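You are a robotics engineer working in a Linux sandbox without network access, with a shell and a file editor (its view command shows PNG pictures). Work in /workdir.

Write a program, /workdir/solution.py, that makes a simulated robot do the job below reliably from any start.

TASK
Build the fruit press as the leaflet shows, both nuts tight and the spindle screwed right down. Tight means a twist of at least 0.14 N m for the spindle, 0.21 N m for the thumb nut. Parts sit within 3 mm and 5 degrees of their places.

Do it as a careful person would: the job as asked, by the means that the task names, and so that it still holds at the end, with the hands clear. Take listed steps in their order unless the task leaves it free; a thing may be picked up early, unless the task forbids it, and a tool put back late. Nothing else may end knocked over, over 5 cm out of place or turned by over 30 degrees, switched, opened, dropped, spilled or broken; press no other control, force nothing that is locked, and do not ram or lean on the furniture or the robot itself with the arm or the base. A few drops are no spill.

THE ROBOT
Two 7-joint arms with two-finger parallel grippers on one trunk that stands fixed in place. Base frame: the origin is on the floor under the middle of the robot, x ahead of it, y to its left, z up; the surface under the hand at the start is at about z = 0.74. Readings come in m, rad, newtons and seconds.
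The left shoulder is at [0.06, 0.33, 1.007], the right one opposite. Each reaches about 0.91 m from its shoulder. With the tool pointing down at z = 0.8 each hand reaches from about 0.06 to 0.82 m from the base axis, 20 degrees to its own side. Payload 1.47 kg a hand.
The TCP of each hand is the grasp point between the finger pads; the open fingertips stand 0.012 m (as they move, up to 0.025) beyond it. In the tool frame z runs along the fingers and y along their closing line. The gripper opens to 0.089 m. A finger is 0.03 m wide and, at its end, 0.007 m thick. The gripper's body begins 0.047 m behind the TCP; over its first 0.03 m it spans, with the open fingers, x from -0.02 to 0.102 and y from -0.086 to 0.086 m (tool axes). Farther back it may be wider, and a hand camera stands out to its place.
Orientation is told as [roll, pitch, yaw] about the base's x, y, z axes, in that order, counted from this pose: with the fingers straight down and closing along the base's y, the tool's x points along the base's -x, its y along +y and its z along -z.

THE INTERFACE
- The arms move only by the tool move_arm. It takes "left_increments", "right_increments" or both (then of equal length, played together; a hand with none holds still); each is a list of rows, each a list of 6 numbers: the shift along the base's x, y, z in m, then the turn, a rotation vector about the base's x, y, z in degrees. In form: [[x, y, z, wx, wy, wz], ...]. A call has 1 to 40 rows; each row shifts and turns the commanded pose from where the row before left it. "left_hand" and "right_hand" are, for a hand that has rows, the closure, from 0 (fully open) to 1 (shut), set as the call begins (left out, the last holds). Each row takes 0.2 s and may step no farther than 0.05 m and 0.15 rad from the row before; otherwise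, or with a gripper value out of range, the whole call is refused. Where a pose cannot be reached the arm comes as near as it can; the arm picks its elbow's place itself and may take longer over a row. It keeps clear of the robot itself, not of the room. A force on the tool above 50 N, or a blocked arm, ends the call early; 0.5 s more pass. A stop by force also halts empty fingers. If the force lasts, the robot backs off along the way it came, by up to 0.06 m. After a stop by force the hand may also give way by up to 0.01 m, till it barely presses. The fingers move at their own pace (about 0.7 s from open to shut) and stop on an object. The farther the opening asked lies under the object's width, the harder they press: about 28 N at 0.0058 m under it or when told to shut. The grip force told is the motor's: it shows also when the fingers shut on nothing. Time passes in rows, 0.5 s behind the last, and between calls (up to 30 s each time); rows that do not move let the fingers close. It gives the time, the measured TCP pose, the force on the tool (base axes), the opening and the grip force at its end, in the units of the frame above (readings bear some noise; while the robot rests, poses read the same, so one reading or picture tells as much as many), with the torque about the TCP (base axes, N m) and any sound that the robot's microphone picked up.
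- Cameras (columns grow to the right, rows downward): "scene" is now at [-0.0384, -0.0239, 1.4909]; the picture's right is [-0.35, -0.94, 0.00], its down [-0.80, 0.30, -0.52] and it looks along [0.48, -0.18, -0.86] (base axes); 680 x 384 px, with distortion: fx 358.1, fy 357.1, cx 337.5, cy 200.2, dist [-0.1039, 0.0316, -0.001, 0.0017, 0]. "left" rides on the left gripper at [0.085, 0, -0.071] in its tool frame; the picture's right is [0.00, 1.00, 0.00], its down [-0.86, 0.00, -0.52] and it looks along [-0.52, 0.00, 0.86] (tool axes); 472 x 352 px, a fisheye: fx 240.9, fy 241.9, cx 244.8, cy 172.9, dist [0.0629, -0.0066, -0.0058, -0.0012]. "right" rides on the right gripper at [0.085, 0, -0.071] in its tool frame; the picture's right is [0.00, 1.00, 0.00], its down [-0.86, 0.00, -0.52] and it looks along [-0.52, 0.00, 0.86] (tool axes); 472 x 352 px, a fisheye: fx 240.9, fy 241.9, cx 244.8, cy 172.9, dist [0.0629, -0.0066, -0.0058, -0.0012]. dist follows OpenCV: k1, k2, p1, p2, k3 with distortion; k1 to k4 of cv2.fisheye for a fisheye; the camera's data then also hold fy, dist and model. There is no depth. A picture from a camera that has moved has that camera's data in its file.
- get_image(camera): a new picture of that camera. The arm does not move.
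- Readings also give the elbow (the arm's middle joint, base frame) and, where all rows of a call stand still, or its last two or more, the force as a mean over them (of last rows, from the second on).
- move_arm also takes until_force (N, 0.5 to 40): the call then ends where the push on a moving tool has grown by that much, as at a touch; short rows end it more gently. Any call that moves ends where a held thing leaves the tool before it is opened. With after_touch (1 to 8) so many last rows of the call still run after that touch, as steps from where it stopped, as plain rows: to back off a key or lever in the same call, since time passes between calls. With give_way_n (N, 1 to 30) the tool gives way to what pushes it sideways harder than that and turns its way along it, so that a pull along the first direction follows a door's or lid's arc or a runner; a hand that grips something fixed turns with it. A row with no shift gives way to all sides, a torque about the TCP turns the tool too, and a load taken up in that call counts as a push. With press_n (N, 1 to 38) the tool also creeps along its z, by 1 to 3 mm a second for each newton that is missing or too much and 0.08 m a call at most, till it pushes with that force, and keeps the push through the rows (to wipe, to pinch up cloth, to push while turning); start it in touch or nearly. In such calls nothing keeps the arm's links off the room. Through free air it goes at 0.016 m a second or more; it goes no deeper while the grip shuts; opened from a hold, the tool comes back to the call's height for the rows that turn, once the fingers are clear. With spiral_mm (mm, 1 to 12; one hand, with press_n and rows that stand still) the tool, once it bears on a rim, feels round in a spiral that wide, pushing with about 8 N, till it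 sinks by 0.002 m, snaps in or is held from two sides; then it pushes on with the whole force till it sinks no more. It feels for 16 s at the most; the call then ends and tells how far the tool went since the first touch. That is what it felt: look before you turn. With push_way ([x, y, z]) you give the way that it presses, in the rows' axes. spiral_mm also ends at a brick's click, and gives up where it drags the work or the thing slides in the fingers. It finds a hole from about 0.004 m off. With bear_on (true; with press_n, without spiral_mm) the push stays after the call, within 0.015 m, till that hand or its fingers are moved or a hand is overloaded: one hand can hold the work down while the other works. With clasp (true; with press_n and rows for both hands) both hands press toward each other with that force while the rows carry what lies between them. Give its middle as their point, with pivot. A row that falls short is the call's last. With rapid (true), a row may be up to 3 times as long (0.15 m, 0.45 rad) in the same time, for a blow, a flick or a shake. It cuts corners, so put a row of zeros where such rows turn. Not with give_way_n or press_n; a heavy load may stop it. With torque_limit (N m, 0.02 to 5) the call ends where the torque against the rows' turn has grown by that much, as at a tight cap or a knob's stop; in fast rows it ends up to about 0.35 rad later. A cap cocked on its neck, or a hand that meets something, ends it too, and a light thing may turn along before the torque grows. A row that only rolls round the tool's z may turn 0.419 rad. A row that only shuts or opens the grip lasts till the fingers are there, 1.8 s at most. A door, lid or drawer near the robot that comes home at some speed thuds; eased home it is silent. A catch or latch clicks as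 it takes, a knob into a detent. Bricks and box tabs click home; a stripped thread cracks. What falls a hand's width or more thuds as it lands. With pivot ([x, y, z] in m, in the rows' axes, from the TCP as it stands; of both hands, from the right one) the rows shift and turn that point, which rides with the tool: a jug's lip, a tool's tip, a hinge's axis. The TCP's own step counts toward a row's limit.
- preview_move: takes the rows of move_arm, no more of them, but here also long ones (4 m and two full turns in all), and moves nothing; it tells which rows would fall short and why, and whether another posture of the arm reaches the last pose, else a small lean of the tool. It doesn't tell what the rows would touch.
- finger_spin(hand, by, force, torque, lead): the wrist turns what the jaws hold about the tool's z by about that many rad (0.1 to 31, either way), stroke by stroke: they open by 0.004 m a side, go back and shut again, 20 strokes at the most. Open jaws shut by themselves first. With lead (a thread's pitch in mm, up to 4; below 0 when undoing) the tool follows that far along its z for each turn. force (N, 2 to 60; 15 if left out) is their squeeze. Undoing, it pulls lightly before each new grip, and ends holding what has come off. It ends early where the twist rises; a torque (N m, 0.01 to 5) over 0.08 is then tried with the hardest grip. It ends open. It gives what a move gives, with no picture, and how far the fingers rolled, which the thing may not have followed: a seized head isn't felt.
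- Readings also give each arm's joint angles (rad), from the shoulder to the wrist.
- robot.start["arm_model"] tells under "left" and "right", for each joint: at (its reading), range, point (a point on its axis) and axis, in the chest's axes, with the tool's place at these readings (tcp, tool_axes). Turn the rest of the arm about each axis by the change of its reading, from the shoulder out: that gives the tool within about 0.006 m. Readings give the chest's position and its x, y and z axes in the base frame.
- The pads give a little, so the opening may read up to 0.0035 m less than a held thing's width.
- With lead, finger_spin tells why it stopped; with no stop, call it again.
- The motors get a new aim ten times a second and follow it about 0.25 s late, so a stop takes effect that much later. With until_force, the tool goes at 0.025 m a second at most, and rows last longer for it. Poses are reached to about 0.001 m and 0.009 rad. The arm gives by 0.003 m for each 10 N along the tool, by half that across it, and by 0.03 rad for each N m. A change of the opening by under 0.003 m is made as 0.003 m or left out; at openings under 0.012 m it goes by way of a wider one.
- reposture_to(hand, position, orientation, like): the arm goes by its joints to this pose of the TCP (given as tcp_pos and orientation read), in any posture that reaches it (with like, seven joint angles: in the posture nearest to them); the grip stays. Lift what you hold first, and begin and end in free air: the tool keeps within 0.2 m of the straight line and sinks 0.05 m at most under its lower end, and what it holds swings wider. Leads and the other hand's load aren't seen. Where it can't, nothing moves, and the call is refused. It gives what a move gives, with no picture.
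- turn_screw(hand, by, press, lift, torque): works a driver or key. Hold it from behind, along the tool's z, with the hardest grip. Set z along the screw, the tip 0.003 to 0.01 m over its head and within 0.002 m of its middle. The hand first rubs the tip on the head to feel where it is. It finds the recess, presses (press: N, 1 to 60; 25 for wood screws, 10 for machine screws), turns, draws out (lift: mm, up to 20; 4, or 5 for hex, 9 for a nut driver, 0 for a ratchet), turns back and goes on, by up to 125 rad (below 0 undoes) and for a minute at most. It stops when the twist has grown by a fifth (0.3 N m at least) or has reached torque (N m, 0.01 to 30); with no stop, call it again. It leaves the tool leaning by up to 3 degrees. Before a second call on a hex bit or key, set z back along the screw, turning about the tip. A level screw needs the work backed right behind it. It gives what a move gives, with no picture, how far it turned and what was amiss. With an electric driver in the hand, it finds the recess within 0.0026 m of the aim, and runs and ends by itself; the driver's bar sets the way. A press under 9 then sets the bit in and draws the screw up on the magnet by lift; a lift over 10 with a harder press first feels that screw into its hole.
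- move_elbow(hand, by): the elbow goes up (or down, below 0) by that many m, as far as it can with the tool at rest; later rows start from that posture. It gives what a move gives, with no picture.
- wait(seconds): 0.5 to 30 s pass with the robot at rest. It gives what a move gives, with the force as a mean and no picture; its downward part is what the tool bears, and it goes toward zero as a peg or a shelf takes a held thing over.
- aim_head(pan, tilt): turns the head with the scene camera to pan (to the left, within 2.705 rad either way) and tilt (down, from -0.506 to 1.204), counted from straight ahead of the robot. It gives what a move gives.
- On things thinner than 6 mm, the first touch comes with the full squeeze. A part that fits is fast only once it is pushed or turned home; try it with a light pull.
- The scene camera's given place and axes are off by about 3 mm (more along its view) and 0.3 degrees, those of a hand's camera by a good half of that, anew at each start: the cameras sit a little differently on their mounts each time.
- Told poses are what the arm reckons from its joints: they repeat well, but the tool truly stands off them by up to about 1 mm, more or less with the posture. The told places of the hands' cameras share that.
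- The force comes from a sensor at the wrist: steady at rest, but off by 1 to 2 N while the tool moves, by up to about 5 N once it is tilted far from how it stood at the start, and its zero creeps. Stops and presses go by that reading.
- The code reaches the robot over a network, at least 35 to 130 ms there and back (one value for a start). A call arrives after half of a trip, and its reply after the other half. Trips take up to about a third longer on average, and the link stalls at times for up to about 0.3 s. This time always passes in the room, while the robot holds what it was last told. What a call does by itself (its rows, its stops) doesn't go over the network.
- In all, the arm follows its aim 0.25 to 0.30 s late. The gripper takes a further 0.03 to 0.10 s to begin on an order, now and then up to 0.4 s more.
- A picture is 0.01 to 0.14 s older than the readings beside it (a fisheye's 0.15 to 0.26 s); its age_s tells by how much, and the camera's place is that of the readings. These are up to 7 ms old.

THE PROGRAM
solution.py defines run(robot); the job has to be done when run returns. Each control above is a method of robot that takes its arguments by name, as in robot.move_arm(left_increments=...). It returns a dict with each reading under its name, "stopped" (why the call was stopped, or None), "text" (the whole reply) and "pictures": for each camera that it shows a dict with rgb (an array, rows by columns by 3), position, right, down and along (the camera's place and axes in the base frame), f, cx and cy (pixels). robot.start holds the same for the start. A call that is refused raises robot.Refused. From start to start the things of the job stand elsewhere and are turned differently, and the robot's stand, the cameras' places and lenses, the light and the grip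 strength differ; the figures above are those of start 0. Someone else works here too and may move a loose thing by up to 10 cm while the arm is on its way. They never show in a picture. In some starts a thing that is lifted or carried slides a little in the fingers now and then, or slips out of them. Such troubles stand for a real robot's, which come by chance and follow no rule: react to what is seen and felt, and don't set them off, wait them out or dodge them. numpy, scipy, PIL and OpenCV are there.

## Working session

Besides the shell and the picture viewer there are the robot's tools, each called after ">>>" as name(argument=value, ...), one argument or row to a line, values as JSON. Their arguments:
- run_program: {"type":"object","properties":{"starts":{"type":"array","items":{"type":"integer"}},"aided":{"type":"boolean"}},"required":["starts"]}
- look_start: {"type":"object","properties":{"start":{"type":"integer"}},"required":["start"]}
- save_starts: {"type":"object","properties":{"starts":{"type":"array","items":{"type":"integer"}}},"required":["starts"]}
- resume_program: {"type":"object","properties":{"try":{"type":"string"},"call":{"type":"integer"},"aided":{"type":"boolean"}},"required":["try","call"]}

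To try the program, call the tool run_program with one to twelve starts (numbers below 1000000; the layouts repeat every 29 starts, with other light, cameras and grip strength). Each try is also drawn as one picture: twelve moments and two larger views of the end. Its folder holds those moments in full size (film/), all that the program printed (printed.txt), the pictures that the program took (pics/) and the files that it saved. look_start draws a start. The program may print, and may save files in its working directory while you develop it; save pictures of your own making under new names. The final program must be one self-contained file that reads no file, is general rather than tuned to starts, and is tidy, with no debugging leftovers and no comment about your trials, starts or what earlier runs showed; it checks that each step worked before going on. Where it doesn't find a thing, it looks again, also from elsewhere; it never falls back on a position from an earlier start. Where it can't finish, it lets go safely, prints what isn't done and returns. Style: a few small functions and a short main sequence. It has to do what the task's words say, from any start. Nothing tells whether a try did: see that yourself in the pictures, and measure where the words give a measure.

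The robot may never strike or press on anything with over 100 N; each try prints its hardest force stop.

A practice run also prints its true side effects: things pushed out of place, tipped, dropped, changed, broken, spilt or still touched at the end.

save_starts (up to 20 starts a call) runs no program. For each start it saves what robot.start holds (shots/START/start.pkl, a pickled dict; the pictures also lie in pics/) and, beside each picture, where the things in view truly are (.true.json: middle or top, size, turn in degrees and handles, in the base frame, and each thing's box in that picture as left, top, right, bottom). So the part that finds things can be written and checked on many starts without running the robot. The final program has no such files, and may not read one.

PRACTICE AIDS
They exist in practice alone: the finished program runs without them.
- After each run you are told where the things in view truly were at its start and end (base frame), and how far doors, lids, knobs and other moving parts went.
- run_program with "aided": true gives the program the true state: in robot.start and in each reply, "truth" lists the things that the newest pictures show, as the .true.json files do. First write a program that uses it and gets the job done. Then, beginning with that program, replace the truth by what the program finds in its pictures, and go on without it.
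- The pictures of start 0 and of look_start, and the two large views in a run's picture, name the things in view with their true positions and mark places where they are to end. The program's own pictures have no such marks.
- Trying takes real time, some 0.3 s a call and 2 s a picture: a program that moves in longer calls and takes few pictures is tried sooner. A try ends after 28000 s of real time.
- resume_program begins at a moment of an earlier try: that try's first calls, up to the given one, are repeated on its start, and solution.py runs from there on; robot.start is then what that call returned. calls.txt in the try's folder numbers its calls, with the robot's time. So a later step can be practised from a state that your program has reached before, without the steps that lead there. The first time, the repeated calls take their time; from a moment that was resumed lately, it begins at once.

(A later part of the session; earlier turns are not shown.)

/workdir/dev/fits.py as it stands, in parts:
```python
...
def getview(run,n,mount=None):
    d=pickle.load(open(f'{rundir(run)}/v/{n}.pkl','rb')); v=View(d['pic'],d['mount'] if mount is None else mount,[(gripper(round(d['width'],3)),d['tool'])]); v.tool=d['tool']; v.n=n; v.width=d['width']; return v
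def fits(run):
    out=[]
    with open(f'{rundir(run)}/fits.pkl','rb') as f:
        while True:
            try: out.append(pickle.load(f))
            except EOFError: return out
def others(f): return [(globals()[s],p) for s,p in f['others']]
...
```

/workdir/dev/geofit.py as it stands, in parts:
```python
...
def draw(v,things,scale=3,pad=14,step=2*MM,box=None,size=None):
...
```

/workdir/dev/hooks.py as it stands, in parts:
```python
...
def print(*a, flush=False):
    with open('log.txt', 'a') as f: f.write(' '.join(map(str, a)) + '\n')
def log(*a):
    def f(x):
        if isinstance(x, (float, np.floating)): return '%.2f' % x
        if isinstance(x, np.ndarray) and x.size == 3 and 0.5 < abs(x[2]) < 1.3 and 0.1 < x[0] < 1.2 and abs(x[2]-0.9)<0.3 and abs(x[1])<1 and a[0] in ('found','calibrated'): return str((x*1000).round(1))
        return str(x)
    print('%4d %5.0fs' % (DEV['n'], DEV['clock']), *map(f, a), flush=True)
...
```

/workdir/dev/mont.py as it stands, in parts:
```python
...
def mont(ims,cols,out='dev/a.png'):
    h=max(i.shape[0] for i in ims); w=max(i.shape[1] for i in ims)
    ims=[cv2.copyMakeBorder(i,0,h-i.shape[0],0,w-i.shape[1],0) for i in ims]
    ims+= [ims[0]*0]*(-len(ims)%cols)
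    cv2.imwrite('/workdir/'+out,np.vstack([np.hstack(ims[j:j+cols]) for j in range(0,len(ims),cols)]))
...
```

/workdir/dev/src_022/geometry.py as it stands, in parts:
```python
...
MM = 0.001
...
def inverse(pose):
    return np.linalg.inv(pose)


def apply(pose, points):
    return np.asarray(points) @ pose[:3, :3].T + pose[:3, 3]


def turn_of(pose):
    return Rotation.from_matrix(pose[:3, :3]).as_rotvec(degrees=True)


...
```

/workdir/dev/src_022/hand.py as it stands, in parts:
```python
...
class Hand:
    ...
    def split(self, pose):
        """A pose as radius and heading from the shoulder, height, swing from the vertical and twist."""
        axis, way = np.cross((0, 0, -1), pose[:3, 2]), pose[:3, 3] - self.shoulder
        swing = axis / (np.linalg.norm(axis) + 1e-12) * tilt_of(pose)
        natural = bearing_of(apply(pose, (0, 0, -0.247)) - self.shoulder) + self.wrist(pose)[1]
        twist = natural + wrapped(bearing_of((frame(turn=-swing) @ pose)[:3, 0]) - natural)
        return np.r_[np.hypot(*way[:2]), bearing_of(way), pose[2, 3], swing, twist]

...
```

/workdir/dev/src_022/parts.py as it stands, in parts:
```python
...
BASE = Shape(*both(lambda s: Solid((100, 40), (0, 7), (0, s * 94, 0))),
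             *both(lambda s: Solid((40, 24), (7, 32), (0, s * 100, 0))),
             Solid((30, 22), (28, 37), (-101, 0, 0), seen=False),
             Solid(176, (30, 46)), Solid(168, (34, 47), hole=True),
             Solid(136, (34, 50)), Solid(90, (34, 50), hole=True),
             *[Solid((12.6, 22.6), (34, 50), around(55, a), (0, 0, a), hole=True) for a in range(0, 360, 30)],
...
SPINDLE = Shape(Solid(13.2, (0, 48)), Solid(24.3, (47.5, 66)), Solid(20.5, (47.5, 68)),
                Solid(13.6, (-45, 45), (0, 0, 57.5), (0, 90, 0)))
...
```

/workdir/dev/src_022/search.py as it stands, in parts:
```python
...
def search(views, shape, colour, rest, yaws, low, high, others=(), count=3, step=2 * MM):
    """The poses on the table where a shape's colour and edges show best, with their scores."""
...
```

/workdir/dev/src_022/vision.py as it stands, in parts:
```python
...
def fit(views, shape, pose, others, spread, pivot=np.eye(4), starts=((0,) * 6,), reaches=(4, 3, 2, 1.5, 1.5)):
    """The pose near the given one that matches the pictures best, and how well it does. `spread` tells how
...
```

View /workdir/dev/a.png

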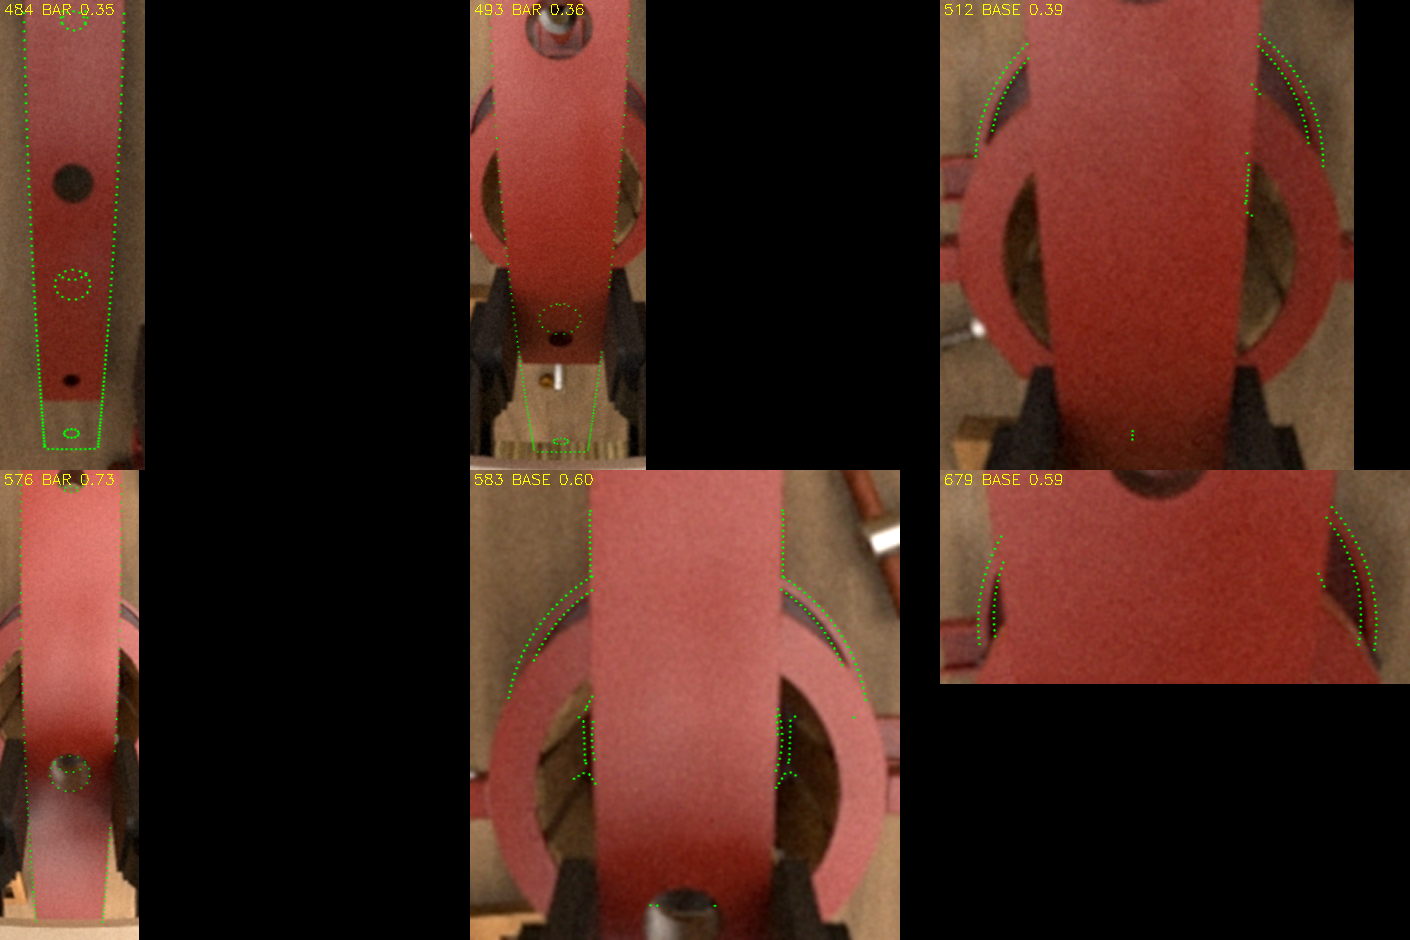

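```bash
cd /workdir; cat > dev/sm.py <<'E'
"""compact summary of runs: one line per PLAN; full detail only where something is odd"""
import sys,re,glob
def nums(s): return [float(x) for x in re.findall(r'-?\d+\.?\d*',s)]
for pat in sys.argv[1:]:
  for d in sorted(glob.glob('/workdir/runs/'+pat)):
    try: L=[re.sub(r' +',' ',l.rstrip()).replace('[ ','[').replace(' ]',']') for l in open(d+'/log.txt')]
    except FileNotFoundError: print(d,'no log'); continue
    groups=[[]]
    for l in L:
        if ' PLAN ' in l: groups.append([])
        groups[-1].append(l)
    print('==',d.split('/')[-1],len(groups)-1,'plans; last:',L[-1][:100])
    ok=[]
    for g in groups[1:]:
        odd=sum(' in hand ' in l for l in g)!=1 or any(not re.match(r' ?\d+ \d+s ',l) for l in g) or any('felt again' in l for l in g)
        for l in g:
            m=re.search(r's (hover|in hand|sits) [a-z ]+ (\d\.\d\d)',l)
            if m and float(m[2])<0.45: odd=True
        if odd:
            if ok: print('  ok:',' '.join(ok)); ok=[]
            out=[l for l in g if not re.search(' (SAVED|mouth) ',l)]
            if not any(not re.match(r' ?\d+ \d+s ',l) for l in g):
                k=[i for i,l in enumerate(out) if ' axis ' in l]
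                if k and not any(re.search(r'sits [a-z ]+ 0\.([0-3]|4[0-4])',l) for l in out[k[0]:]): out=out[:k[0]]
            tb=[i for i,l in enumerate(out) if l.startswith('Traceback')]
            if tb: out=out[:tb[0]]+['TB '+' > '.join(re.findall(r', in (\w+)',' '.join(out[tb[0]:])))]+[l for l in out[tb[0]:] if l][-1:]
            for l in out[:45]: print('   ',re.sub(r"\['right_moment[^]]*\]',|stopped in row . \((right|left) hand\):|; the commanded.*| TRUE.*|'the right tool.*",'',l)[:130])
        else:
            m=re.search(r'PLAN ([a-z ]+) (base|table|rack) .*\] (\w)',g[0]); ok.append(m[1].split()[-1][:3]+('L' if m[3]=='l' else '')+('' if m[2]=='base' else '>'+m[2][0]))
    if ok: print('  ok:',' '.join(ok))
E
python dev/sm.py 023_start1 023_start5 023_start6
```

```text
== 023_start1 22 plans; last: 
  ok: pla blo sta sta
     141 248s PLAN stave base [0. 55. 34.] r x0 z87 lean0 c2.0 tw-37/59 st0.60
     143 253s hover rack 0.62 [0.23 -0.45 0.] [0. 0. 0.06]
     147 258s gripped 0.98 22.10 [-0.2 -0.6 0.6]
     154 267s in hand stave 0.85 foot [-3.32 1.11 -0.42] [0.6 0.69 -0.25]
     157 271s anchor 0.61 [0.37 0.58 0.29] [0. 0. -0.13]
     162 278s touch [0.02 0.1 12.19] [-0.3 -0.2 0.2] 22.10
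     168 283s in hand stave 0.87 foot [0.76 -0.26 -0.34] [-0.04 -0.4 0.58]
     171 287s anchor 0.54 [0.67 0.37 -0.33] [0. 0. -0.02]
     174 292s touch [0. 0.04 -0.42] [-0.5 -0.1 0.5] 22.10
     177 294s sits stave 0.63 [0.66 0.64 0.01] [-0.14 0.08 -0.21]
  ok: sta sta sta sta sta staL staL staL staL hoo hoo
     485 739s PLAN crossbar base [0. 0. 184.] l x-25 z3 lean-15 c0.9 tw139/-38 st0.54
     491 754s hover crossbar 0.52 [0.02 2.78 0.] [0. 0. -0.14]
     494 759s gripped 1.08 31.90 [-1.2 1. 0.8]
    crossbar: stopped in row 11 (left hand): the held thing left the tool
     502 777s found crossbar 0.96+0.78 [282.02 -43.44 748.] t0 0.70+0.52 [296.73 -30.42 748.] t0
     508 787s found crossbar 1.15+0.80 [282.73 -42.36 748.] t0 0.85+0.51 [297.28 -29.45 748.] t0
  ok: cro nut nut spi>t
     674 1355s PLAN spindle base [0. 0. 198.] r x0 z11 lean64 c3.0 tw-44/42 st0.26
     678 1363s hover spindle 0.53 [0.41 1.46 0.91] [-1.17 -1.41 0.72]
     683 1369s gripped 0.67 13.70 [0.6 -0.9 0.9]
     690 1381s in hand spindle 0.55 foot [1.4 -3.46 -1.17] [-9.99 -1.45 -1.61]
     693 1386s anchor 0.76 [-0.13 0.58 0.16] [0. 0. -0.01]
     697 1401s felt [0.75 0.17 -8.22] [1.2 0. 0.8]  it sank and bears again, or is held from two sides
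     698 1402s pulled 0.32 [0.4 -0.7 -0.3] None
     700 1419s felt again [2.75 5.27 -8.62] [1. 0.9 1.5]  the held thing left the tool
     703 1421s sits spindle 0.39 [-0.91 0.92 0.24] [0.63 0.66 -0.59]
     709 1434s sits spindle 0.30 [-0.86 0.54 0.39] [0.59 0.56 -0.14]
    spindle: the spindle is not as it was left
     711 1438s found spindle 0.31+0.42 [305.26 -345.26 750.1] t86 0.31+0.36 [333.49 -138.26 777.87] t1
     719 1455s found spindle 0.29+0.35 [316.24 -344.07 746.69] t90 0.29+0.32 [316.65 -343.92 747.06] t88
     731 1477s found spindle 0.41+0.36 [724.2 -61.78 749.27] t84 0.47+0.25 [710.69 -61.44 778.15] t4
     733 1498s found spindle 0.22+0.43 [581.3 -0.9 778.2] t3 0.19+0.46 [576.12 25.98 751.98] t85
     739 1511s found spindle 0.38+0.37 [726.99 -63.1 749.28] t88 0.50+0.20 [737.91 -69.41 777.6] t2
     741 1520s found spindle 0.19+0.43 [575.7 93.91 749.98] t85 0.21+0.34 [585.85 -10.16 750.49] t83
     747 1534s found spindle 0.37+0.37 [726.54 -62.76 749.4] t87 0.49+0.22 [737.95 -70.23 777.65] t2
     749 1542s found spindle 0.21+0.39 [584.9 9.57 749.96] t83 0.20+0.39 [579.98 8.61 750.6] t87
     755 1556s found spindle 0.39+0.38 [726.62 -63.07 748.96] t87 0.51+0.20 [736.6 -68.97 777.84] t3
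     769 1580s found spindle 0.33+0.37 [205.17 204.06 749.45] t81 0.34+0.34 [723.99 -61.37 748.04] t85
     771 1602s found spindle 0.61+0.34 [117.39 324.37 777.94] t6 0.55+0.38 [64.69 269.48 777.36] t2
    TB run > run > mount_spindle > mount > install > recover > locate > look_around > look_at > travel > move > play
    <run_path>.Trouble: the right arm fell short
== 023_start5 22 plans; last:  798 1562s sits spindle 0.77 [-0.26 -0.1 -0.1] [-0.9 -0.86 8.07]
  ok: pla blo sta sta sta staL staL staL staL staL staL staL staL staL hoo hoo
     482 731s PLAN crossbar base [0. 0. 184.] r x50 z3 lean0 c1.7 tw77/57 st0.27
     484 738s hover crossbar 0.84 [-1.18 -0.88 0.] [0. 0. -0.05]
     490 745s gripped 0.90 32.00 [0.5 0.3 0.5]
     497 753s in hand crossbar 0.82 foot [-1.22 1.72 -0.64] [-0.12 -0.01 -0.2]
     500 758s anchor 0.70 [0.71 0.55 -0.09] [0. 0. 0.01]
     505 764s touch [0.21 -0.21 29.95] [-0.1 -0.9 -1.8] 32.00
     511 768s in hand crossbar 0.83 foot [0.03 -0.38 -0.22] [-0.36 -0.28 -0.12]
     514 772s anchor 0.66 [0.05 0.14 -0.21] [0. 0. 0.1]
     519 780s touch [-0.14 -0.02 0.11] [-0.7 -0.5 -1.8] 32.00
     522 783s sits crossbar 0.88 [0.08 0.52 0.] [0.17 -0.16 0.22]
     524 788s found thumb nut 1.34+0.96 [335.78 -494.89 749.] t0 0.36+0.31 [208.91 -423. 749.] t0
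  ok: nut nut spi>t spi>t spi
== 023_start6 4 plans; last: 
  ok: pla blo
     95 173s PLAN stave base [55. 0. 34.] r x0 z99 lean0 c1.7 tw55/82 st0.57
     99 184s hover rack 0.68 [0.75 0.21 0.] [0. 0. 0.08]
     102 188s gripped 0.82 12.00 [0.1 0.3 0.1]
    stave:  the held thing left the tool
     105 194s found stave 0.50+0.50 [598.61 44.8 751.09] t91 0.45+0.44 [599.35 17.74 751.12] t90
     111 205s found stave 0.48+0.58 [570.36 43.78 795.] t0 0.52+0.50 [794.31 189.07 752.56] t88
     111 205s PLAN stave base [55. 0. 34.] l x3 z98 lean-15 c2.5 tw-55/-37 st0.54
    stave: the left arm fell short
    TB run > run > mount_staves > install > recover > locate > look_at > travel > park > move > play
    <run_path>.Trouble: the left arm fell short
```

```bash
cd /workdir; sed -n '99,104p;111,126p' runs/023_start6/trace.txt | sed -E 's/\("(right|left) joints allow[^)]*\)//' | cut -c1-400; python dev/fits.py 023_start1 3 470 r491 r686 686 r693 703 r703
```

```text
99 184.4 get_image {'camera': 'right'} -> None FNone MNone wNone qNone  [('taken', '')]
100 185.7 move_arm {'right_increments': 2, 'rapid': False} -> [0.5713, 0.0431, 0.898] F[-0.1, 0.2, -0.1] M[-0.03, -0.03, 0.0] w0.026 q[0.593, 0.62, 0.051, 1.377, -0.031, 1.145, -0.942]  []
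101 187.5 move_arm {'right_increments': 6, 'until_force': 4} -> [0.5718, 0.0428, 0.87] F[0.1, 0.2, 0.1] M[-0.03, 0.01, 0.0] w0.026 q[0.59, 0.646, 0.052, 1.415, -0.035, 1.079, -0.941]  []
102 188.5 move_arm {'right_increments': 1, 'right_hand': 1.0} -> [0.5718, 0.0427, 0.8701] F[0.1, 0.3, 0.1] M[-0.06, -0.01, 0.0] w0.012 q[0.59, 0.646, 0.052, 1.417, -0.035, 1.079, -0.941]  []
103 190.3 move_arm {'right_increments': 13, 'rapid': False} -> [0.5713, 0.0426, 0.9767] F[0.4, 0.3, -0.1] M[-0.06, 0.05, 0.0] w0.0 q[0.585, 0.583, 0.068, 1.208, -0.037, 1.349, -0.949] stopped in row 6 (right hand): the held thing left the tool; the commanded pose is now the measured one []
104 193.7 move_arm {'right_increments': 14, 'rapid': True, 'right_hand': 0.0} -> [0.524, 0.0079, 1.0075] F[0.3, 0.2, -0.2] M[-0.04, 0.03, 0.0] w0.0888 q[0.654, 0.101, -0.026, 1.906, 0.003, 0.819, 0.0]  []
111 204.9 get_image {'camera': 'right'} -> None FNone MNone wNone qNone  [('taken', '')]
112 215.0 move_arm {'right_increments': 5, 'rapid': False} -> [0.5613, 0.064, 1.0549] F[0.3, 0.1, 0.3] M[-0.04, 0.03, -0.01] w0.0888 q[0.504, 0.7, 0.34, 0.82, -0.213, 1.649, -1.274]  []
113 218.4 reposture_to {'hand': 'right', 'position': [0.24, -0.68, 1.1], 'orientation': [0.0, -2.220446049250313e-16, 2.0943951023931953]} -> [0.2414, -0.6798, 1.1] F[0.1, 0.2, 0.0] M[-0.04, 0.01, 0.0] w0.0888 q[-1.059, -0.279, -0.028, 1.948, -0.009, 1.475, -0.038]  []
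114 220.0 move_arm {'left_increments': 5, 'rapid': False} -> [0.2396, 0.6797, 1.1495] F[0.3, 0.0, -0.1] M[0.0, 0.04, 0.01] w0.0888 q[-1.03, -0.25, -0.054, 1.777, -0.014, 1.616, -0.035]  []
115 223.9 reposture_to {'hand': 'left', 'position': [0.38511116498996767, -0.21871513302539772, 1.1495], 'orientation': [0.0, 0.3141592653589791, 2.1056794283875324]} -> [0.3863, -0.2175, 1.1493] F[0.0, -0.1, -0.2] M[0.01, 0.0, 0.02] w0.0888 q[1.004, 0.358, 0.04, 1.154, -0.016, 1.316, 0.005]  []
116 226.4 move_arm {'left_increments': 5, 'rapid': True, 'left_hand': 0.0} -> [0.3841, -0.2202, 1.0078] F[0.1, -0.1, -0.2] M[0.01, 0.01, 0.02] w0.0888 q[0.991, 0.323, 0.058, 1.613, -0.026, 0.894, 0.017]  []
117 226.4 get_image {'camera': 'left'} -> None FNone MNone wNone qNone  [('taken', '')]
118 229.7 move_arm {'left_increments': 13, 'rapid': True, 'left_hand': 0.0} -> [0.4206, -0.2292, 1.0062] F[0.4, 0.3, -0.3] M[-0.04, 0.06, 0.02] w0.0888 q[0.791, 0.799, 0.319, 0.808, -0.052, 1.545, -1.501]  []
119 229.7 get_image {'camera': 'left'} -> None FNone MNone wNone qNone  [('taken', '')]
120 232.8 move_arm {'left_increments': 8, 'rapid': True, 'left_hand': 0.0} -> [0.4811, -0.1645, 1.0071] F[0.0, 0.0, -0.1] M[0.01, 0.03, 0.03] w0.0888 q[0.459, 0.888, 0.464, 0.775, 0.246, 1.642, -1.733]  []
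121 232.8 get_image {'camera': 'left'} -> None FNone MNone wNone qNone  [('taken', '')]
122 236.4 move_arm {'left_increments': 14, 'rapid': True, 'left_hand': 0.0} -> [0.3735, -0.1998, 1.0068] F[0.2, 0.0, 0.1] M[-0.01, 0.02, 0.02] w0.0888 q[1.002, 0.773, 0.073, 0.784, -0.044, 1.759, 0.019]  []
123 236.4 get_image {'camera': 'left'} -> None FNone MNone wNone qNone  [('taken', '')]
124 240.8 move_arm {'left_increments': 15, 'rapid': True, 'left_hand': 0.0} -> [0.295, -0.274, 1.0081] F[-0.2, 0.0, -0.2] M[-0.01, -0.03, 0.01] w0.0888 q[1.086, 1.0, 0.988, 0.716, -1.319, 1.96, 1.936]  [('left hand out of reach, approached as far as the arm can', 'row 11 (row 11: the arm would meet the other arm; short by 0.004 m and 0.052 rad)'), ]
125 241.6 move_arm {'left_increments': 5, 'rapid': False} -> [0.2946, -0.2741, 1.008] F[-0.3, 0.0, 0.0] M[-0.01, -0.04, 0.01] w0.0888 q[1.086, 1.0, 0.99, 0.717, -1.318, 1.96, 1.934]  [('left hand out of reach, approached as far as the arm can', 'row 1 (row 1: the arm would meet the other arm; short by 0.013 m and 0.0 rad)'), ]
```

View /workdir/dev/a.png

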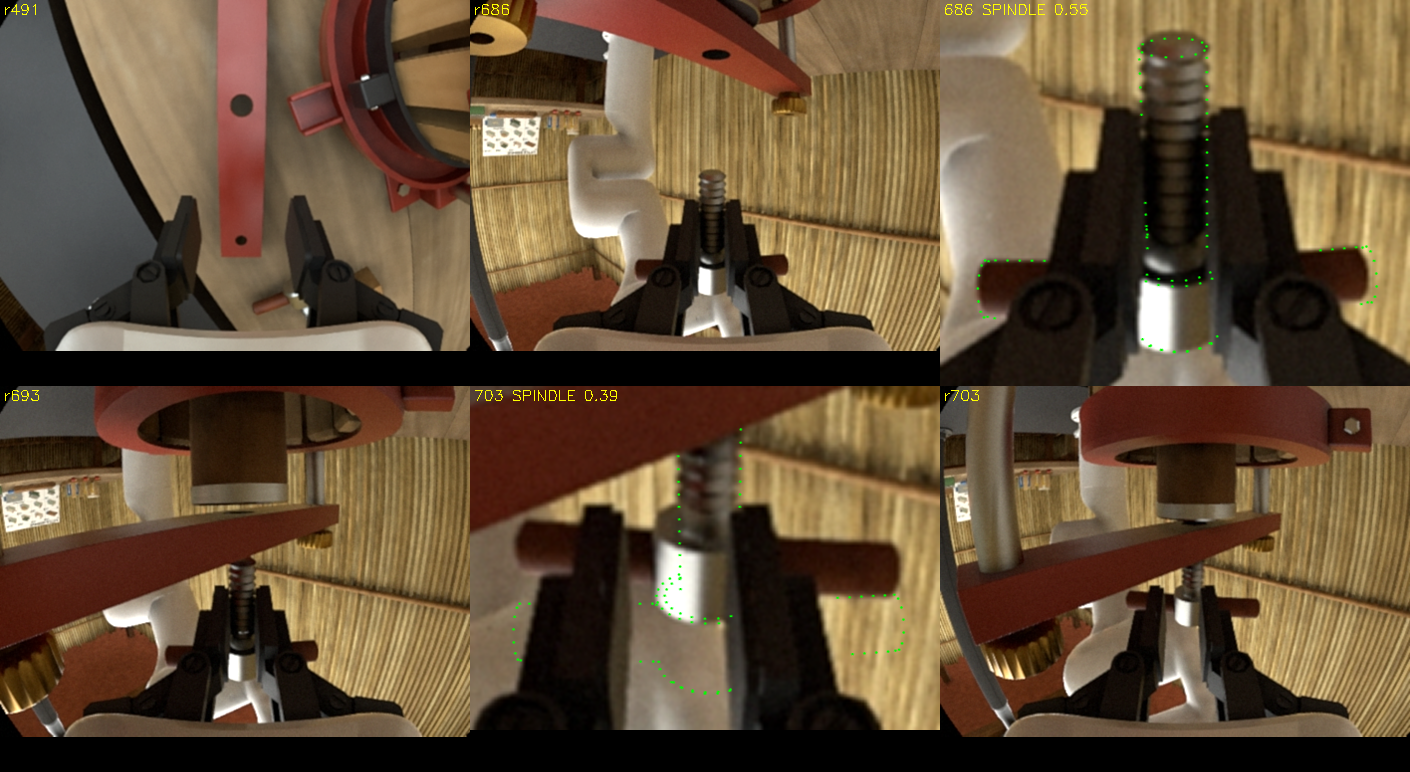

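```bash
cd /workdir; cat > dev/sp.py <<'E'
import sys; sys.argv=['x']; sys.path.insert(0,'/workdir/dev')
from fits import *
ims=[]
for run in sorted(glob.glob('/workdir/runs/02[1-9]_*')):
    run=run.split('/')[-1]
    try: F=fits(run)
    except FileNotFoundError: continue
    for f in F:
        if f['shape']=='SPINDLE' and f['nimg']==3:
            n=f['views'][0]; v=getview(run,n,f['mount']); v.images+=[getview(run,n+2).image,getview(run,n+4).image]
            spread,pads,slips=f['a']
            held=inverse(f['guess'])@v.tool
            if held[2,3]>0.045: continue
            out=[]
            for p in (0,-4.5,4.5,-8,8):
                pose,m=fit([v],SPINDLE,f['guess'],(),spread,pads,[(0,0,0,0,p,0)])
                ch=inverse(f['guess'])@pose
                out.append('%+.1f:%.2f'%(turn_of(inverse(pads)@ch@pads)[1],m))
            print(run,n,'camz %.0f'%(apply(inverse(f['guess']),v.pose[:3,3])[2]*1000),*out,'| chosen %.2f'%f['match'])
            ims.append(draw(v,[(SPINDLE,f['guess'])],size=330,name=f'{run} {n}',step=2*MM))
mont(ims[:12],4)
E
python dev/sp.py
```

```text
022_start1 261 camz -14 +1.2:0.48 +0.6:0.50 +2.6:0.51 -0.5:0.46 +0.4:0.58 | chosen 0.51
022_start5 262 camz -13 +1.3:0.59 +0.6:0.57 +2.5:0.67 +0.1:0.62 +2.5:0.67 | chosen 0.65
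022_start5 277 camz -17 +0.8:0.35 -2.7:0.31 +6.7:0.55 -4.3:0.31 +5.0:0.57 | chosen 0.69
022_start7 235 camz 142 -2.0:0.78 -2.0:0.77 +3.4:0.39 -8.7:0.35 +6.9:0.26 | chosen 0.75
022_start8 241 camz -8 -1.7:0.40 -1.6:0.41 +7.8:0.70 -2.4:0.39 +7.8:0.69 | chosen 0.74
023_start1 686 camz -14 -0.7:0.32 -1.8:0.29 +5.7:0.43 -1.4:0.30 +9.3:0.58 | chosen 0.55
023_start2 844 camz 140 -2.9:0.80 -2.8:0.80 +2.2:0.42 -5.8:0.43 +6.5:0.19 | chosen 0.80
023_start5 706 camz 143 +0.2:0.80 -1.9:0.43 +0.2:0.79 -5.1:0.36 +5.9:0.37 | chosen 0.81
```

View /workdir/dev/a.png

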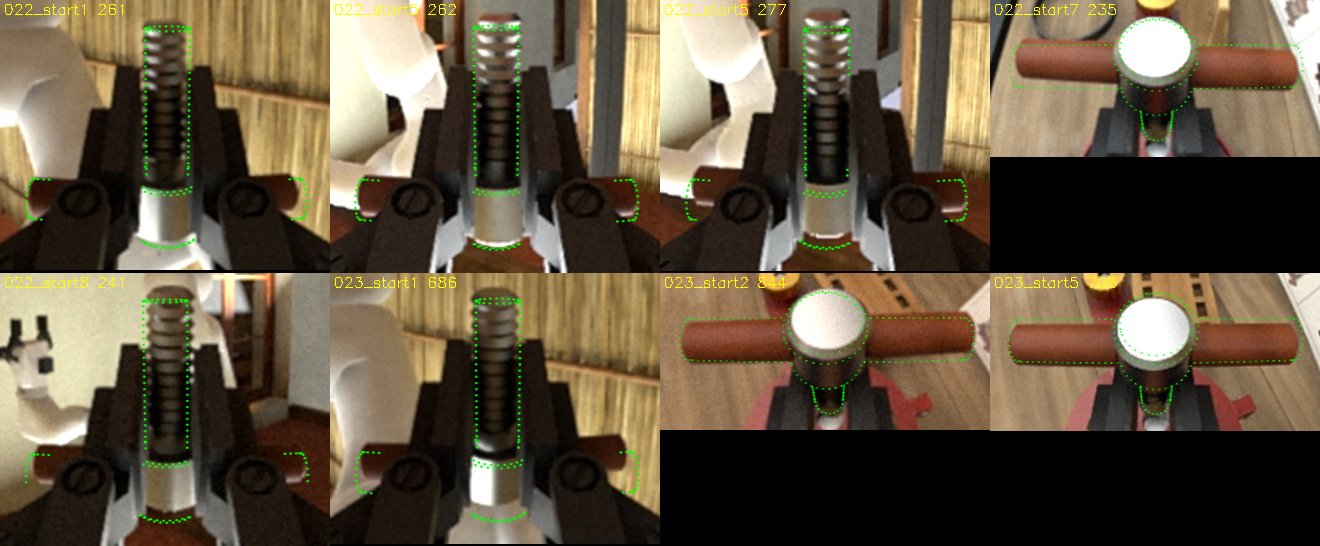

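```bash
cd /workdir; for f in $(grep -l "left the tool" runs/*/trace.txt); do echo $f; grep -B2 "left the tool" $f | sed -E 's/ M\[[^]]*\]//; s/ q\[[^]]*\]//; s/; the commanded.*//; s/ *\[\(.*//' | cut -c1-200; done; grep -h pulled runs/023*/log.txt | cut -c1-60; ls runs/*/state_survey.pkl | wc -l; ls runs/*/survey.pkl | wc -l; ls runs/*/state_survey.pkl | cut -d/ -f2 | tr '\n' ' '
```

```text
runs/012_start0/trace.txt
352 489.6 move_arm {'right_increments': 5, 'until_force': 4} -> [0.5459, 0.1954, 0.8725] F[0.2, -0.6, 0.1] w0.0261
353 490.8 move_arm {'right_increments': 1, 'right_hand': 1.0} -> [0.5463, 0.1949, 0.8725] F[0.2, -0.2, 0.1] w0.012
354 492.6 move_arm {'right_increments': 13, 'rapid': False} -> [0.5466, 0.1939, 0.9686] F[0.0, -0.3, 0.1] w0.0 stopped in row 6 (right hand): the held thing left the tool
runs/020_start6/trace.txt
325 778.4 move_arm {'right_increments': 6, 'until_force': 4} -> [0.5954, -0.6639, 0.7755] F[0.5, 0.1, 0.4] w0.0279
326 779.6 move_arm {'right_increments': 1, 'right_hand': 1.0} -> [0.5953, -0.6636, 0.7754] F[0.4, 0.3, 0.3] w0.0137
327 782.6 move_arm {'right_increments': 13, 'rapid': False} -> [0.5935, -0.6633, 1.0092] F[0.7, 0.2, 0.3] w0.0 stopped in row 12 (right hand): the held thing left the tool
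runs/023_start1/trace.txt
494 758.7 move_arm {'left_increments': 1, 'left_hand': 1.0} -> [0.2583, -0.1935, 0.771] F[-1.2, 1.0, 0.8] w0.0319
495 761.9 move_arm {'left_increments': 13, 'rapid': False} -> [0.2581, -0.1931, 0.9993] F[-0.1, 0.8, -2.7] w0.0319
496 764.6 move_arm {'left_increments': 28, 'rapid': False} -> [0.3202, -0.1769, 1.0] F[-0.4, 0.2, -0.2] w0.0 stopped in row 11 (left hand): the held thing left the tool
--
698 1402.4 move_arm {'right_increments': 5, 'until_force': 6} -> [0.429, -0.1519, 0.97] F[0.4, -0.7, -0.3] w0.0137
699 1403.8 move_arm {'right_increments': 4, 'until_force': 3} -> [0.4283, -0.1518, 0.9673] F[2.1, -1.0, 0.3] w0.0137 stopped in row 4 (right hand): the force on the tool changed by as much as was aske
700 1419.1 move_arm {'right_increments': 2, 'press_n': 9, 'spiral_mm': 3.5, 'push_way': [0, 0, -1]} -> [0.431, -0.1465, 0.9615] F[1.0, 0.9, 1.5] w0.0 stopped in row 2 (right hand): the held thing left
runs/023_start6/trace.txt
101 187.5 move_arm {'right_increments': 6, 'until_force': 4} -> [0.5718, 0.0428, 0.87] F[0.1, 0.2, 0.1] w0.026
102 188.5 move_arm {'right_increments': 1, 'right_hand': 1.0} -> [0.5718, 0.0427, 0.8701] F[0.1, 0.3, 0.1] w0.012
103 190.3 move_arm {'right_increments': 13, 'rapid': False} -> [0.5713, 0.0426, 0.9767] F[0.4, 0.3, -0.1] w0.0 stopped in row 6 (right hand): the held thing left the tool
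 555   859s pulled 8.00 [-1.7 -0.3 -0.8] stopped in row 4 (r
 617  1125s pulled 8.20 [ 0.1 -0.7 -0.6] stopped in row 4 (r
 698  1402s pulled 0.32 [ 0.4 -0.7 -0.3] None
 713  1065s pulled 6.71 [-0.6  1.6 -1.3] None
 768  1276s pulled 8.10 [ 0.2 -0.6 -0.5] stopped in row 4 (r
 856  1562s pulled 7.90 [-0.3 -0.3 -2.1] stopped in row 4 (r
 549   823s pulled 8.00 [ 0.1 -0.3 -0.2] stopped in row 4 (r
 598  1029s pulled 8.00 [ 0.5 -0.3  0. ] stopped in row 4 (r
 718  1380s pulled 8.00 [ 1.3 -2.5  1.3] stopped in row 3 (r
19
10
009_start0 019_start0 019_start1 019_start2 019_start3 020_start3 020_start4 020_start5 020_start6 022_start1 022_start3 022_start4 022_start5 022_start7 022_start8 023_start1 023_start2 023_start5 023_start6 
```

```bash
cd /workdir; cat dev/t4.py; cat dev/sv.py; ls runs/*/survey.pkl | cut -d/ -f2 | tr '\n' ' '; head -c 1200 runs/023_start6/calls.txt; nproc
```

```text
import sys; sys.path.insert(0,'/workdir/dev')
from fits import *
run=sys.argv[1]; ims=[]; F=fits(run)
for n in map(int,sys.argv[2:]):
    f=[f for f in F if f['views']==[n]][0]
    v=getview(run,n,f['mount']); sh=globals()[f['shape']]
    px=v.project(apply(f['pose'],sh.points)); c=(px.min(0)+px.max(0))/2; r=max(px.max(0)-px.min(0))/2+22
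    box=np.clip(np.r_[c[0]-r*0.6,c[1]-r,c[0]+r*0.6,c[1]+r].astype(int),0,471)
    ims+=[draw(getview(run,n-2),[],size=400,box=box,name=str(n-2)),draw(v,[],size=400,box=box,name=str(n)),draw(v,[(sh,f['pose'])],size=400,box=box,name='%.2f'%f['match'],step=3*MM)]
mont(ims,6)
import sys; sys.path.insert(0,'/workdir/dev')
from common import *
ims=[]
for s in sys.argv[1:]:
    d=glob.glob(f'/workdir/runs/*_start{s}/survey.pkl')[0]
    for pic,tool,j in pickle.load(open(d,'rb')):
        ims.append(pic['rgb'][:,:,::-1].copy())
    ims.append(cv2.resize(cv2.imread(d.replace('survey.pkl','pics/000_scene.png')),(472,266)))
mont(ims,3)
008_start29 008_start30 008_start31 008_start32 008_start33 008_start34 008_start35 008_start36 008_start37 008_start38 1 1.6 s move_arm
2 5.2 s reposture_to
3 6.8 s move_arm
4 10.3 s reposture_to
5 12.0 s move_arm
6 12.1 s get_image
7 14.3 s move_arm
8 14.4 s get_image
9 16.9 s move_arm
10 17.0 s get_image
11 19.5 s move_arm
12 19.6 s get_image
13 21.8 s move_arm
14 21.9 s get_image
15 24.4 s move_arm
16 24.5 s get_image
17 27.5 s move_arm
18 27.6 s get_image
19 30.9 s move_arm
20 31.0 s get_image
21 33.2 s move_arm
22 33.3 s get_image
23 35.0 s move_arm
24 38.1 s reposture_to
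25 39.8 s move_arm
26 39.9 s get_image
27 43.7 s move_arm
28 43.8 s get_image
29 45.7 s move_arm
30 45.9 s get_image
31 80.5 s move_arm
32 80.6 s get_image
33 87.0 s move_arm
34 87.1 s get_image
35 88.2 s move_arm
36 89.3 s move_arm
37 90.3 s move_arm
38 92.1 s move_arm
39 93.2 s move_arm
40 96.4 s move_arm
41 100.6 s move_arm
42 100.7 s get_image
43 101.8 s move_arm
44 101.9 s get_image
45 102.9 s move_arm
46 103.0 s get_image
47 106.1 s move_arm
48 107.3 s move_arm
49 107.4 s get_image
50 108.6 s move_arm
51 109.6 s move_arm
52 110.7 s move_arm
53 111.7 s move_arm
54 113.9 s move_arm
55 115.8 s move_arm
56 116.9 s move_arm
57 118.1 s move_arm
58 118.2 s get_image
59 121.9 s move_arm
60 122.0 s get_image
61 125.6 s move_arm
2
```

```bash
cd /workdir; for d in runs/022_* runs/023_*; do echo $d $(ls $d/v | wc -l) $(stat -c %y $d/v/6.pkl | cut -c12-19) $(stat -c %y $d/log.txt | cut -c12-19) $(stat -c %y $d/film.png | cut -c12-19) $(stat -c %y $d/solution.py | cut -c12-19); done; df -h /workdir | tail -1; du -sh runs
```

```text
runs/022_start1 88 02:08:10 02:36:20 00:00:00 02:07:53
runs/022_start3 86 02:08:10 02:35:20 00:00:00 02:07:54
runs/022_start4 87 02:08:09 02:36:59 00:00:00 02:07:54
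runs/022_start5 77 02:08:10 02:31:18 00:00:00 02:07:53
runs/022_start7 83 02:08:36 02:34:51 00:00:00 02:08:18
runs/022_start8 84 02:08:34 02:36:44 00:00:00 02:08:18
runs/023_start1 214 02:42:43 03:32:49 00:00:00 02:42:25
runs/023_start2 234 02:42:43 03:34:02 00:00:00 02:42:25
runs/023_start5 192 02:42:43 03:28:09 00:00:00 02:42:25
runs/023_start6 39 02:42:43 02:50:14 00:00:00 02:42:25
/dev/vda        252G  3.0G   79G   4% /
1.5G	runs
```

```bash
cd /workdir; for d in runs/019_* runs/02[0-3]_*; do echo "$d $(awk '/PLAN/{p=($0~/crossbar/)} p&&/PLAN|anchor|mouth/' $d/log.txt | sed -E 's/ +/ /g; s/^ ?[0-9]+ [0-9]+s //; s/PLAN crossbar base \[[^]]*\]//; s/ c[0-9].*//; s/(mouth \[[^]]*\]).*/\1/; s/\[ /[/g; s/ \]/]/g; s/\[-?0\. -?0\. /[/' | head -5| tr '\n' ' ')"; done | cut -c6-230
```

```text
019_start0 
019_start1 
019_start2 
019_start3 
020_start3  r x50 z3 lean30 anchor 0.70 [-0.56 -0.1 0.2] [-0.32] mouth [-0.32 -0.45 -7.78] 
020_start4  l x0 z3 lean-15  l x0 z3 lean-15  l x0 z3 lean-15  l x0 z3 lean-15  l x0 z3 lean-15 
020_start5  r x50 z3 lean0 anchor 0.72 [-0.71 -0.35 -0.5] [0.05] mouth [0.78 -0.71 -7.55] 
020_start6  r x0 z3 lean15 anchor 0.82 [0.24 -0.06 0.31] [0.] mouth [-0.05 -0.27 -8.59] 
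021_start1 
022_start1  r x-25 z3 lean0 anchor 0.70 [-0.02 0.22 -0.2] [0.16] mouth [-0.71 0.22 -8.57] 
022_start3  r x50 z3 lean30 anchor 0.73 [0.44 -0.12 0.11] [-0.06] mouth [0.29 -0.04 -0.64] anchor 0.74 [0.07 0.06 0.16] [-0.06] mouth [-0.4 -0.84 -7.5] 
022_start4  r x0 z3 lean15 anchor 0.84 [0.01 0.43 -0.18] [-0.] mouth [0.47 -0.35 -8.73] 
022_start5  r x50 z3 lean0 anchor 0.71 [-0.08 0.09 0.29] [-0.03] mouth [0.06 0.13 -7.76] 
022_start7  r x25 z3 lean15 anchor 0.58 [0.47 0.51 0.45] [0.05] mouth [-0.17 -0.3 -8.16] 
022_start8  r x0 z3 lean0 anchor 0.77 [-0.14 -0.23 0.09] [0.03] mouth [0.04 -0.39 -7.92] 
023_start1  l x-25 z3 lean-15  r x0 z3 lean0 anchor 0.70 [-0.01 0.15 -0.15] [-0.02] mouth [0. 0.09 -8.89] 
023_start2  r x0 z3 lean0 anchor 0.39 [-0.09 0.35 -0.03] [0.04] mouth [0.48 0.12 -1.96] anchor 0.50 [-0.26 1.16 0.01] [0.02] mouth [0.43 0.68 -1.87] 
023_start5  r x50 z3 lean0 anchor 0.70 [0.71 0.55 -0.09] [0.01] mouth [0.21 -0.21 -0.05] anchor 0.66 [0.05 0.14 -0.21] [0.1] mouth [-0.44 -0.02 -8.19] 
023_start6 awk: fatal: cannot open file `runs/019_start0/log.txt' for reading: No such file or directory
awk: fatal: cannot open file `runs/019_start1/log.txt' for reading: No such file or directory
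awk: fatal: cannot open file `runs/019_start2/log.txt' for reading: No such file or directory
awk: fatal: cannot open file `runs/019_start3/log.txt' for reading: No such file or directory
```

```bash
cd /workdir; cat > dev/an.py <<'E'
import sys; sys.argv=['x']; sys.path.insert(0,'/workdir/dev')
from fits import *
np.set_printoptions(precision=2)
for run,lo,hi,base in (('023_start2',570,690,None),('023_start5',480,520,None),('023_start2',90,270,None),('023_start2',310,445,None)):
    F=fits(run); print(run)
    for i,f in enumerate(F):
        if f['shape']=='BASE' and len(f['views'])==1 and lo<f['views'][0]<hi and F[i-1]['nimg']==3:
            h=F[i-1]; n=h['views'][0]; vs=[getview(run,k,f['mount']) for k in (n,n+2,n+4,f['views'][0])]
            held=inverse(h['pose'])@vs[0].tool
            for v in vs: v.blockers.append((globals()[h['shape']],v.tool@inverse(held)))
            o=others(f)[:-1]; out=[]
            for sel in (vs[3:],vs[:3],vs):
                p,m=fit(sel,BASE,f['guess'],o,(2,2,1,0,0,0.6)); out.append('%.2f %s %+.2f'%(m,(p-f['guess'])[:3,3]*1000,turn_of(p@inverse(f['guess']))[2]))
            print(' ',f['views'][0],h['shape'][:3],' | '.join(out))
E
python dev/an.py
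```

```text
023_start2
  583 BAR 0.59 [-0.2  -1.   -0.22] +0.41 | 0.51 [-0.58  0.57  0.6 ] -0.45 | 0.49 [-0.35 -0.1   0.12] -0.12
  595 BAR 0.63 [-0.58 -1.31 -0.58] +0.56 | 0.56 [-0.71  1.62 -0.03] +0.17 | 0.52 [-0.71  1.51  0.09] +0.25
  609 BAR 0.58 [-0.79  0.04 -0.54] +0.38 | 0.52 [-0.39  1.61  0.69] +0.22 | 0.52 [-0.56  1.42  0.73] +0.33
  623 BAR 0.61 [ 0.13 -1.29 -0.43] +0.79 | 0.56 [-0.66  1.17  0.52] +0.28 | 0.54 [-0.76  1.12  0.72] +0.38
  634 BAR 0.57 [-0.4  -1.05 -0.19] +0.59 | 0.48 [-0.42  1.12  1.47] +0.32 | 0.48 [-0.72  0.97  1.31] +0.56
  648 BAR 0.60 [-1.   -0.16 -0.45] +0.32 | 0.55 [0.05 1.87 0.26] +0.06 | 0.53 [-0.14  1.77  0.39] +0.09
  679 BAR 0.59 [ 0.24 -0.54 -0.11] -0.00 | 0.52 [ 0.02  0.01 -0.16] +0.41 | 0.54 [ 0.06 -0.05 -0.45] +0.38
023_start5
  500 BAR 0.70 [ 0.72  0.55 -0.21] +0.01 | 0.57 [-0.23  0.47  0.66] +0.05 | 0.59 [0.05 0.48 0.51] +0.03
  514 BAR 0.67 [ 0.05  0.11 -0.55] +0.11 | 0.59 [ 0.07 -0.07 -0.5 ] +0.01 | 0.60 [ 0.05 -0.01 -0.54] +0.06
023_start2
  107 STA 0.67 [ 0.42 -0.59 -0.17] -0.15 | 0.64 [0.33 0.2  1.13] -0.05 | 0.60 [ 0.39 -0.2   0.18] -0.11
  134 STA 0.68 [0.3  0.16 0.63] +0.03 | 0.66 [0.12 0.06 0.5 ] -0.06 | 0.67 [0.2 0.1 0.6] -0.03
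  158 STA 0.61 [-0.3  -0.19 -0.03] +0.17 | 0.58 [-0.24  0.02  0.89] +0.03 | 0.56 [-0.3  -0.08  0.33] +0.12
  184 STA 0.63 [ 0.12 -0.42 -0.14] -0.11 | 0.66 [0.01 0.03 1.25] +0.13 | 0.65 [ 0.1  -0.21  0.02] +0.07
  211 STA 0.69 [ 0.12 -0.05  0.93] +0.09 | 0.67 [0.07 0.19 0.49] -0.02 | 0.68 [0.09 0.07 0.78] -0.02
  235 STA 0.65 [ 0.41 -0.06  0.41] +0.06 | 0.63 [ 0.25 -0.2   0.57] +0.13 | 0.64 [ 0.33 -0.13  0.43] +0.11
  259 STA 0.66 [ 0.14 -0.37 -0.26] -0.05 | 0.66 [ 0.33 -0.37  0.32] +0.04 | 0.66 [ 0.24 -0.37 -0.04] -0.01
023_start2
  326 STA 0.64 [-0.2   0.7   1.93] +0.39 | 0.65 [-0.61  1.32  2.16] +0.48 | 0.57 [-0.38  1.06  2.11] +0.37
  353 STA 0.62 [-0.92  0.96  2.78] -0.03 | 0.67 [-0.92  1.1   1.99] +0.26 | 0.60 [-1.    1.06  2.55] +0.18
  377 STA 0.67 [-0.92  0.95  1.82] +0.42 | 0.69 [-0.5   0.91  2.75] +0.44 | 0.68 [-0.73  0.94  2.29] +0.32
  404 STA 0.56 [-1.49  0.85  1.87] +0.61 | 0.69 [-0.31  1.02  2.77] +0.39 | 0.54 [-0.63  0.91  2.29] +0.27
  438 BLA 0.73 [-0.66  1.54  2.68] +0.54 | 0.66 [-0.91  1.12  2.17] +0.40 | 0.66 [-0.9   1.27  2.41] +0.44
```

```bash
cd /workdir; cat > dev/ms.py <<'E'
import sys,re,glob,collections,numpy as np
D=collections.defaultdict(list)
for pat in sys.argv[1:]:
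  for f in glob.glob('/workdir/runs/'+pat+'/log.txt'):
    for l in open(f):
        m=re.search(r's (hover|in hand|sits) ([a-z ]+) (\d\.\d\d)',l)
        if m: D[m[1],m[2]].append(float(m[3]))
for k in sorted(D): v=sorted(D[k]); print(k,len(v),'low',v[:5],'med',np.median(v))
E
python dev/ms.py '02*'
```

```text
('hover', 'black hoop') 3 low [0.75, 0.77, 0.78] med 0.77
('hover', 'block') 14 low [0.44, 0.55, 0.58, 0.58, 0.58] med 0.64
('hover', 'crossbar') 15 low [0.35, 0.52, 0.59, 0.66, 0.69] med 0.77
('hover', 'plate') 15 low [0.1, 0.55, 0.57, 0.58, 0.58] med 0.63
('hover', 'rack') 37 low [0.47, 0.47, 0.49, 0.5, 0.5] med 0.55
('hover', 'red hoop') 3 low [0.5, 0.53, 0.62] med 0.53
('hover', 'spindle') 31 low [0.45, 0.46, 0.48, 0.49, 0.53] med 0.63
('hover', 'thumb nut') 21 low [0.79, 0.8, 0.8, 0.82, 0.82] med 0.84
('in hand', 'black hoop') 3 low [0.64, 0.65, 0.69] med 0.65
('in hand', 'block') 14 low [0.61, 0.74, 0.75, 0.79, 0.81] med 0.835
('in hand', 'crossbar') 26 low [0.26, 0.36, 0.37, 0.41, 0.42] med 0.79
('in hand', 'plate') 14 low [0.6, 0.61, 0.62, 0.64, 0.65] med 0.66
('in hand', 'red hoop') 3 low [0.47, 0.47, 0.52] med 0.47
('in hand', 'spindle') 21 low [0.51, 0.55, 0.55, 0.57, 0.58] med 0.65
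('in hand', 'stave') 37 low [0.57, 0.62, 0.64, 0.68, 0.7] med 0.79
('in hand', 'thumb nut') 21 low [0.72, 0.72, 0.76, 0.82, 0.83] med 0.85
('sits', 'black hoop') 3 low [0.69, 0.71, 0.72] med 0.71
('sits', 'block') 4 low [0.72, 0.76, 0.8, 0.84] med 0.78
('sits', 'crossbar') 3 low [0.82, 0.83, 0.88] med 0.83
('sits', 'plate') 4 low [0.72, 0.77, 0.78, 0.8] med 0.775
('sits', 'red hoop') 3 low [0.67, 0.73, 0.75] med 0.73
('sits', 'spindle') 24 low [0.3, 0.39, 0.58, 0.6, 0.6] med 0.685
('sits', 'stave') 36 low [0.47, 0.51, 0.52, 0.58, 0.59] med 0.73
('sits', 'thumb nut') 21 low [0.54, 0.58, 0.68, 0.69, 0.69] med 0.8
```

```bash
cd /workdir; python dev/fits.py 023_start2 2 680 455 464 480 195
```

```text
(no output)
```

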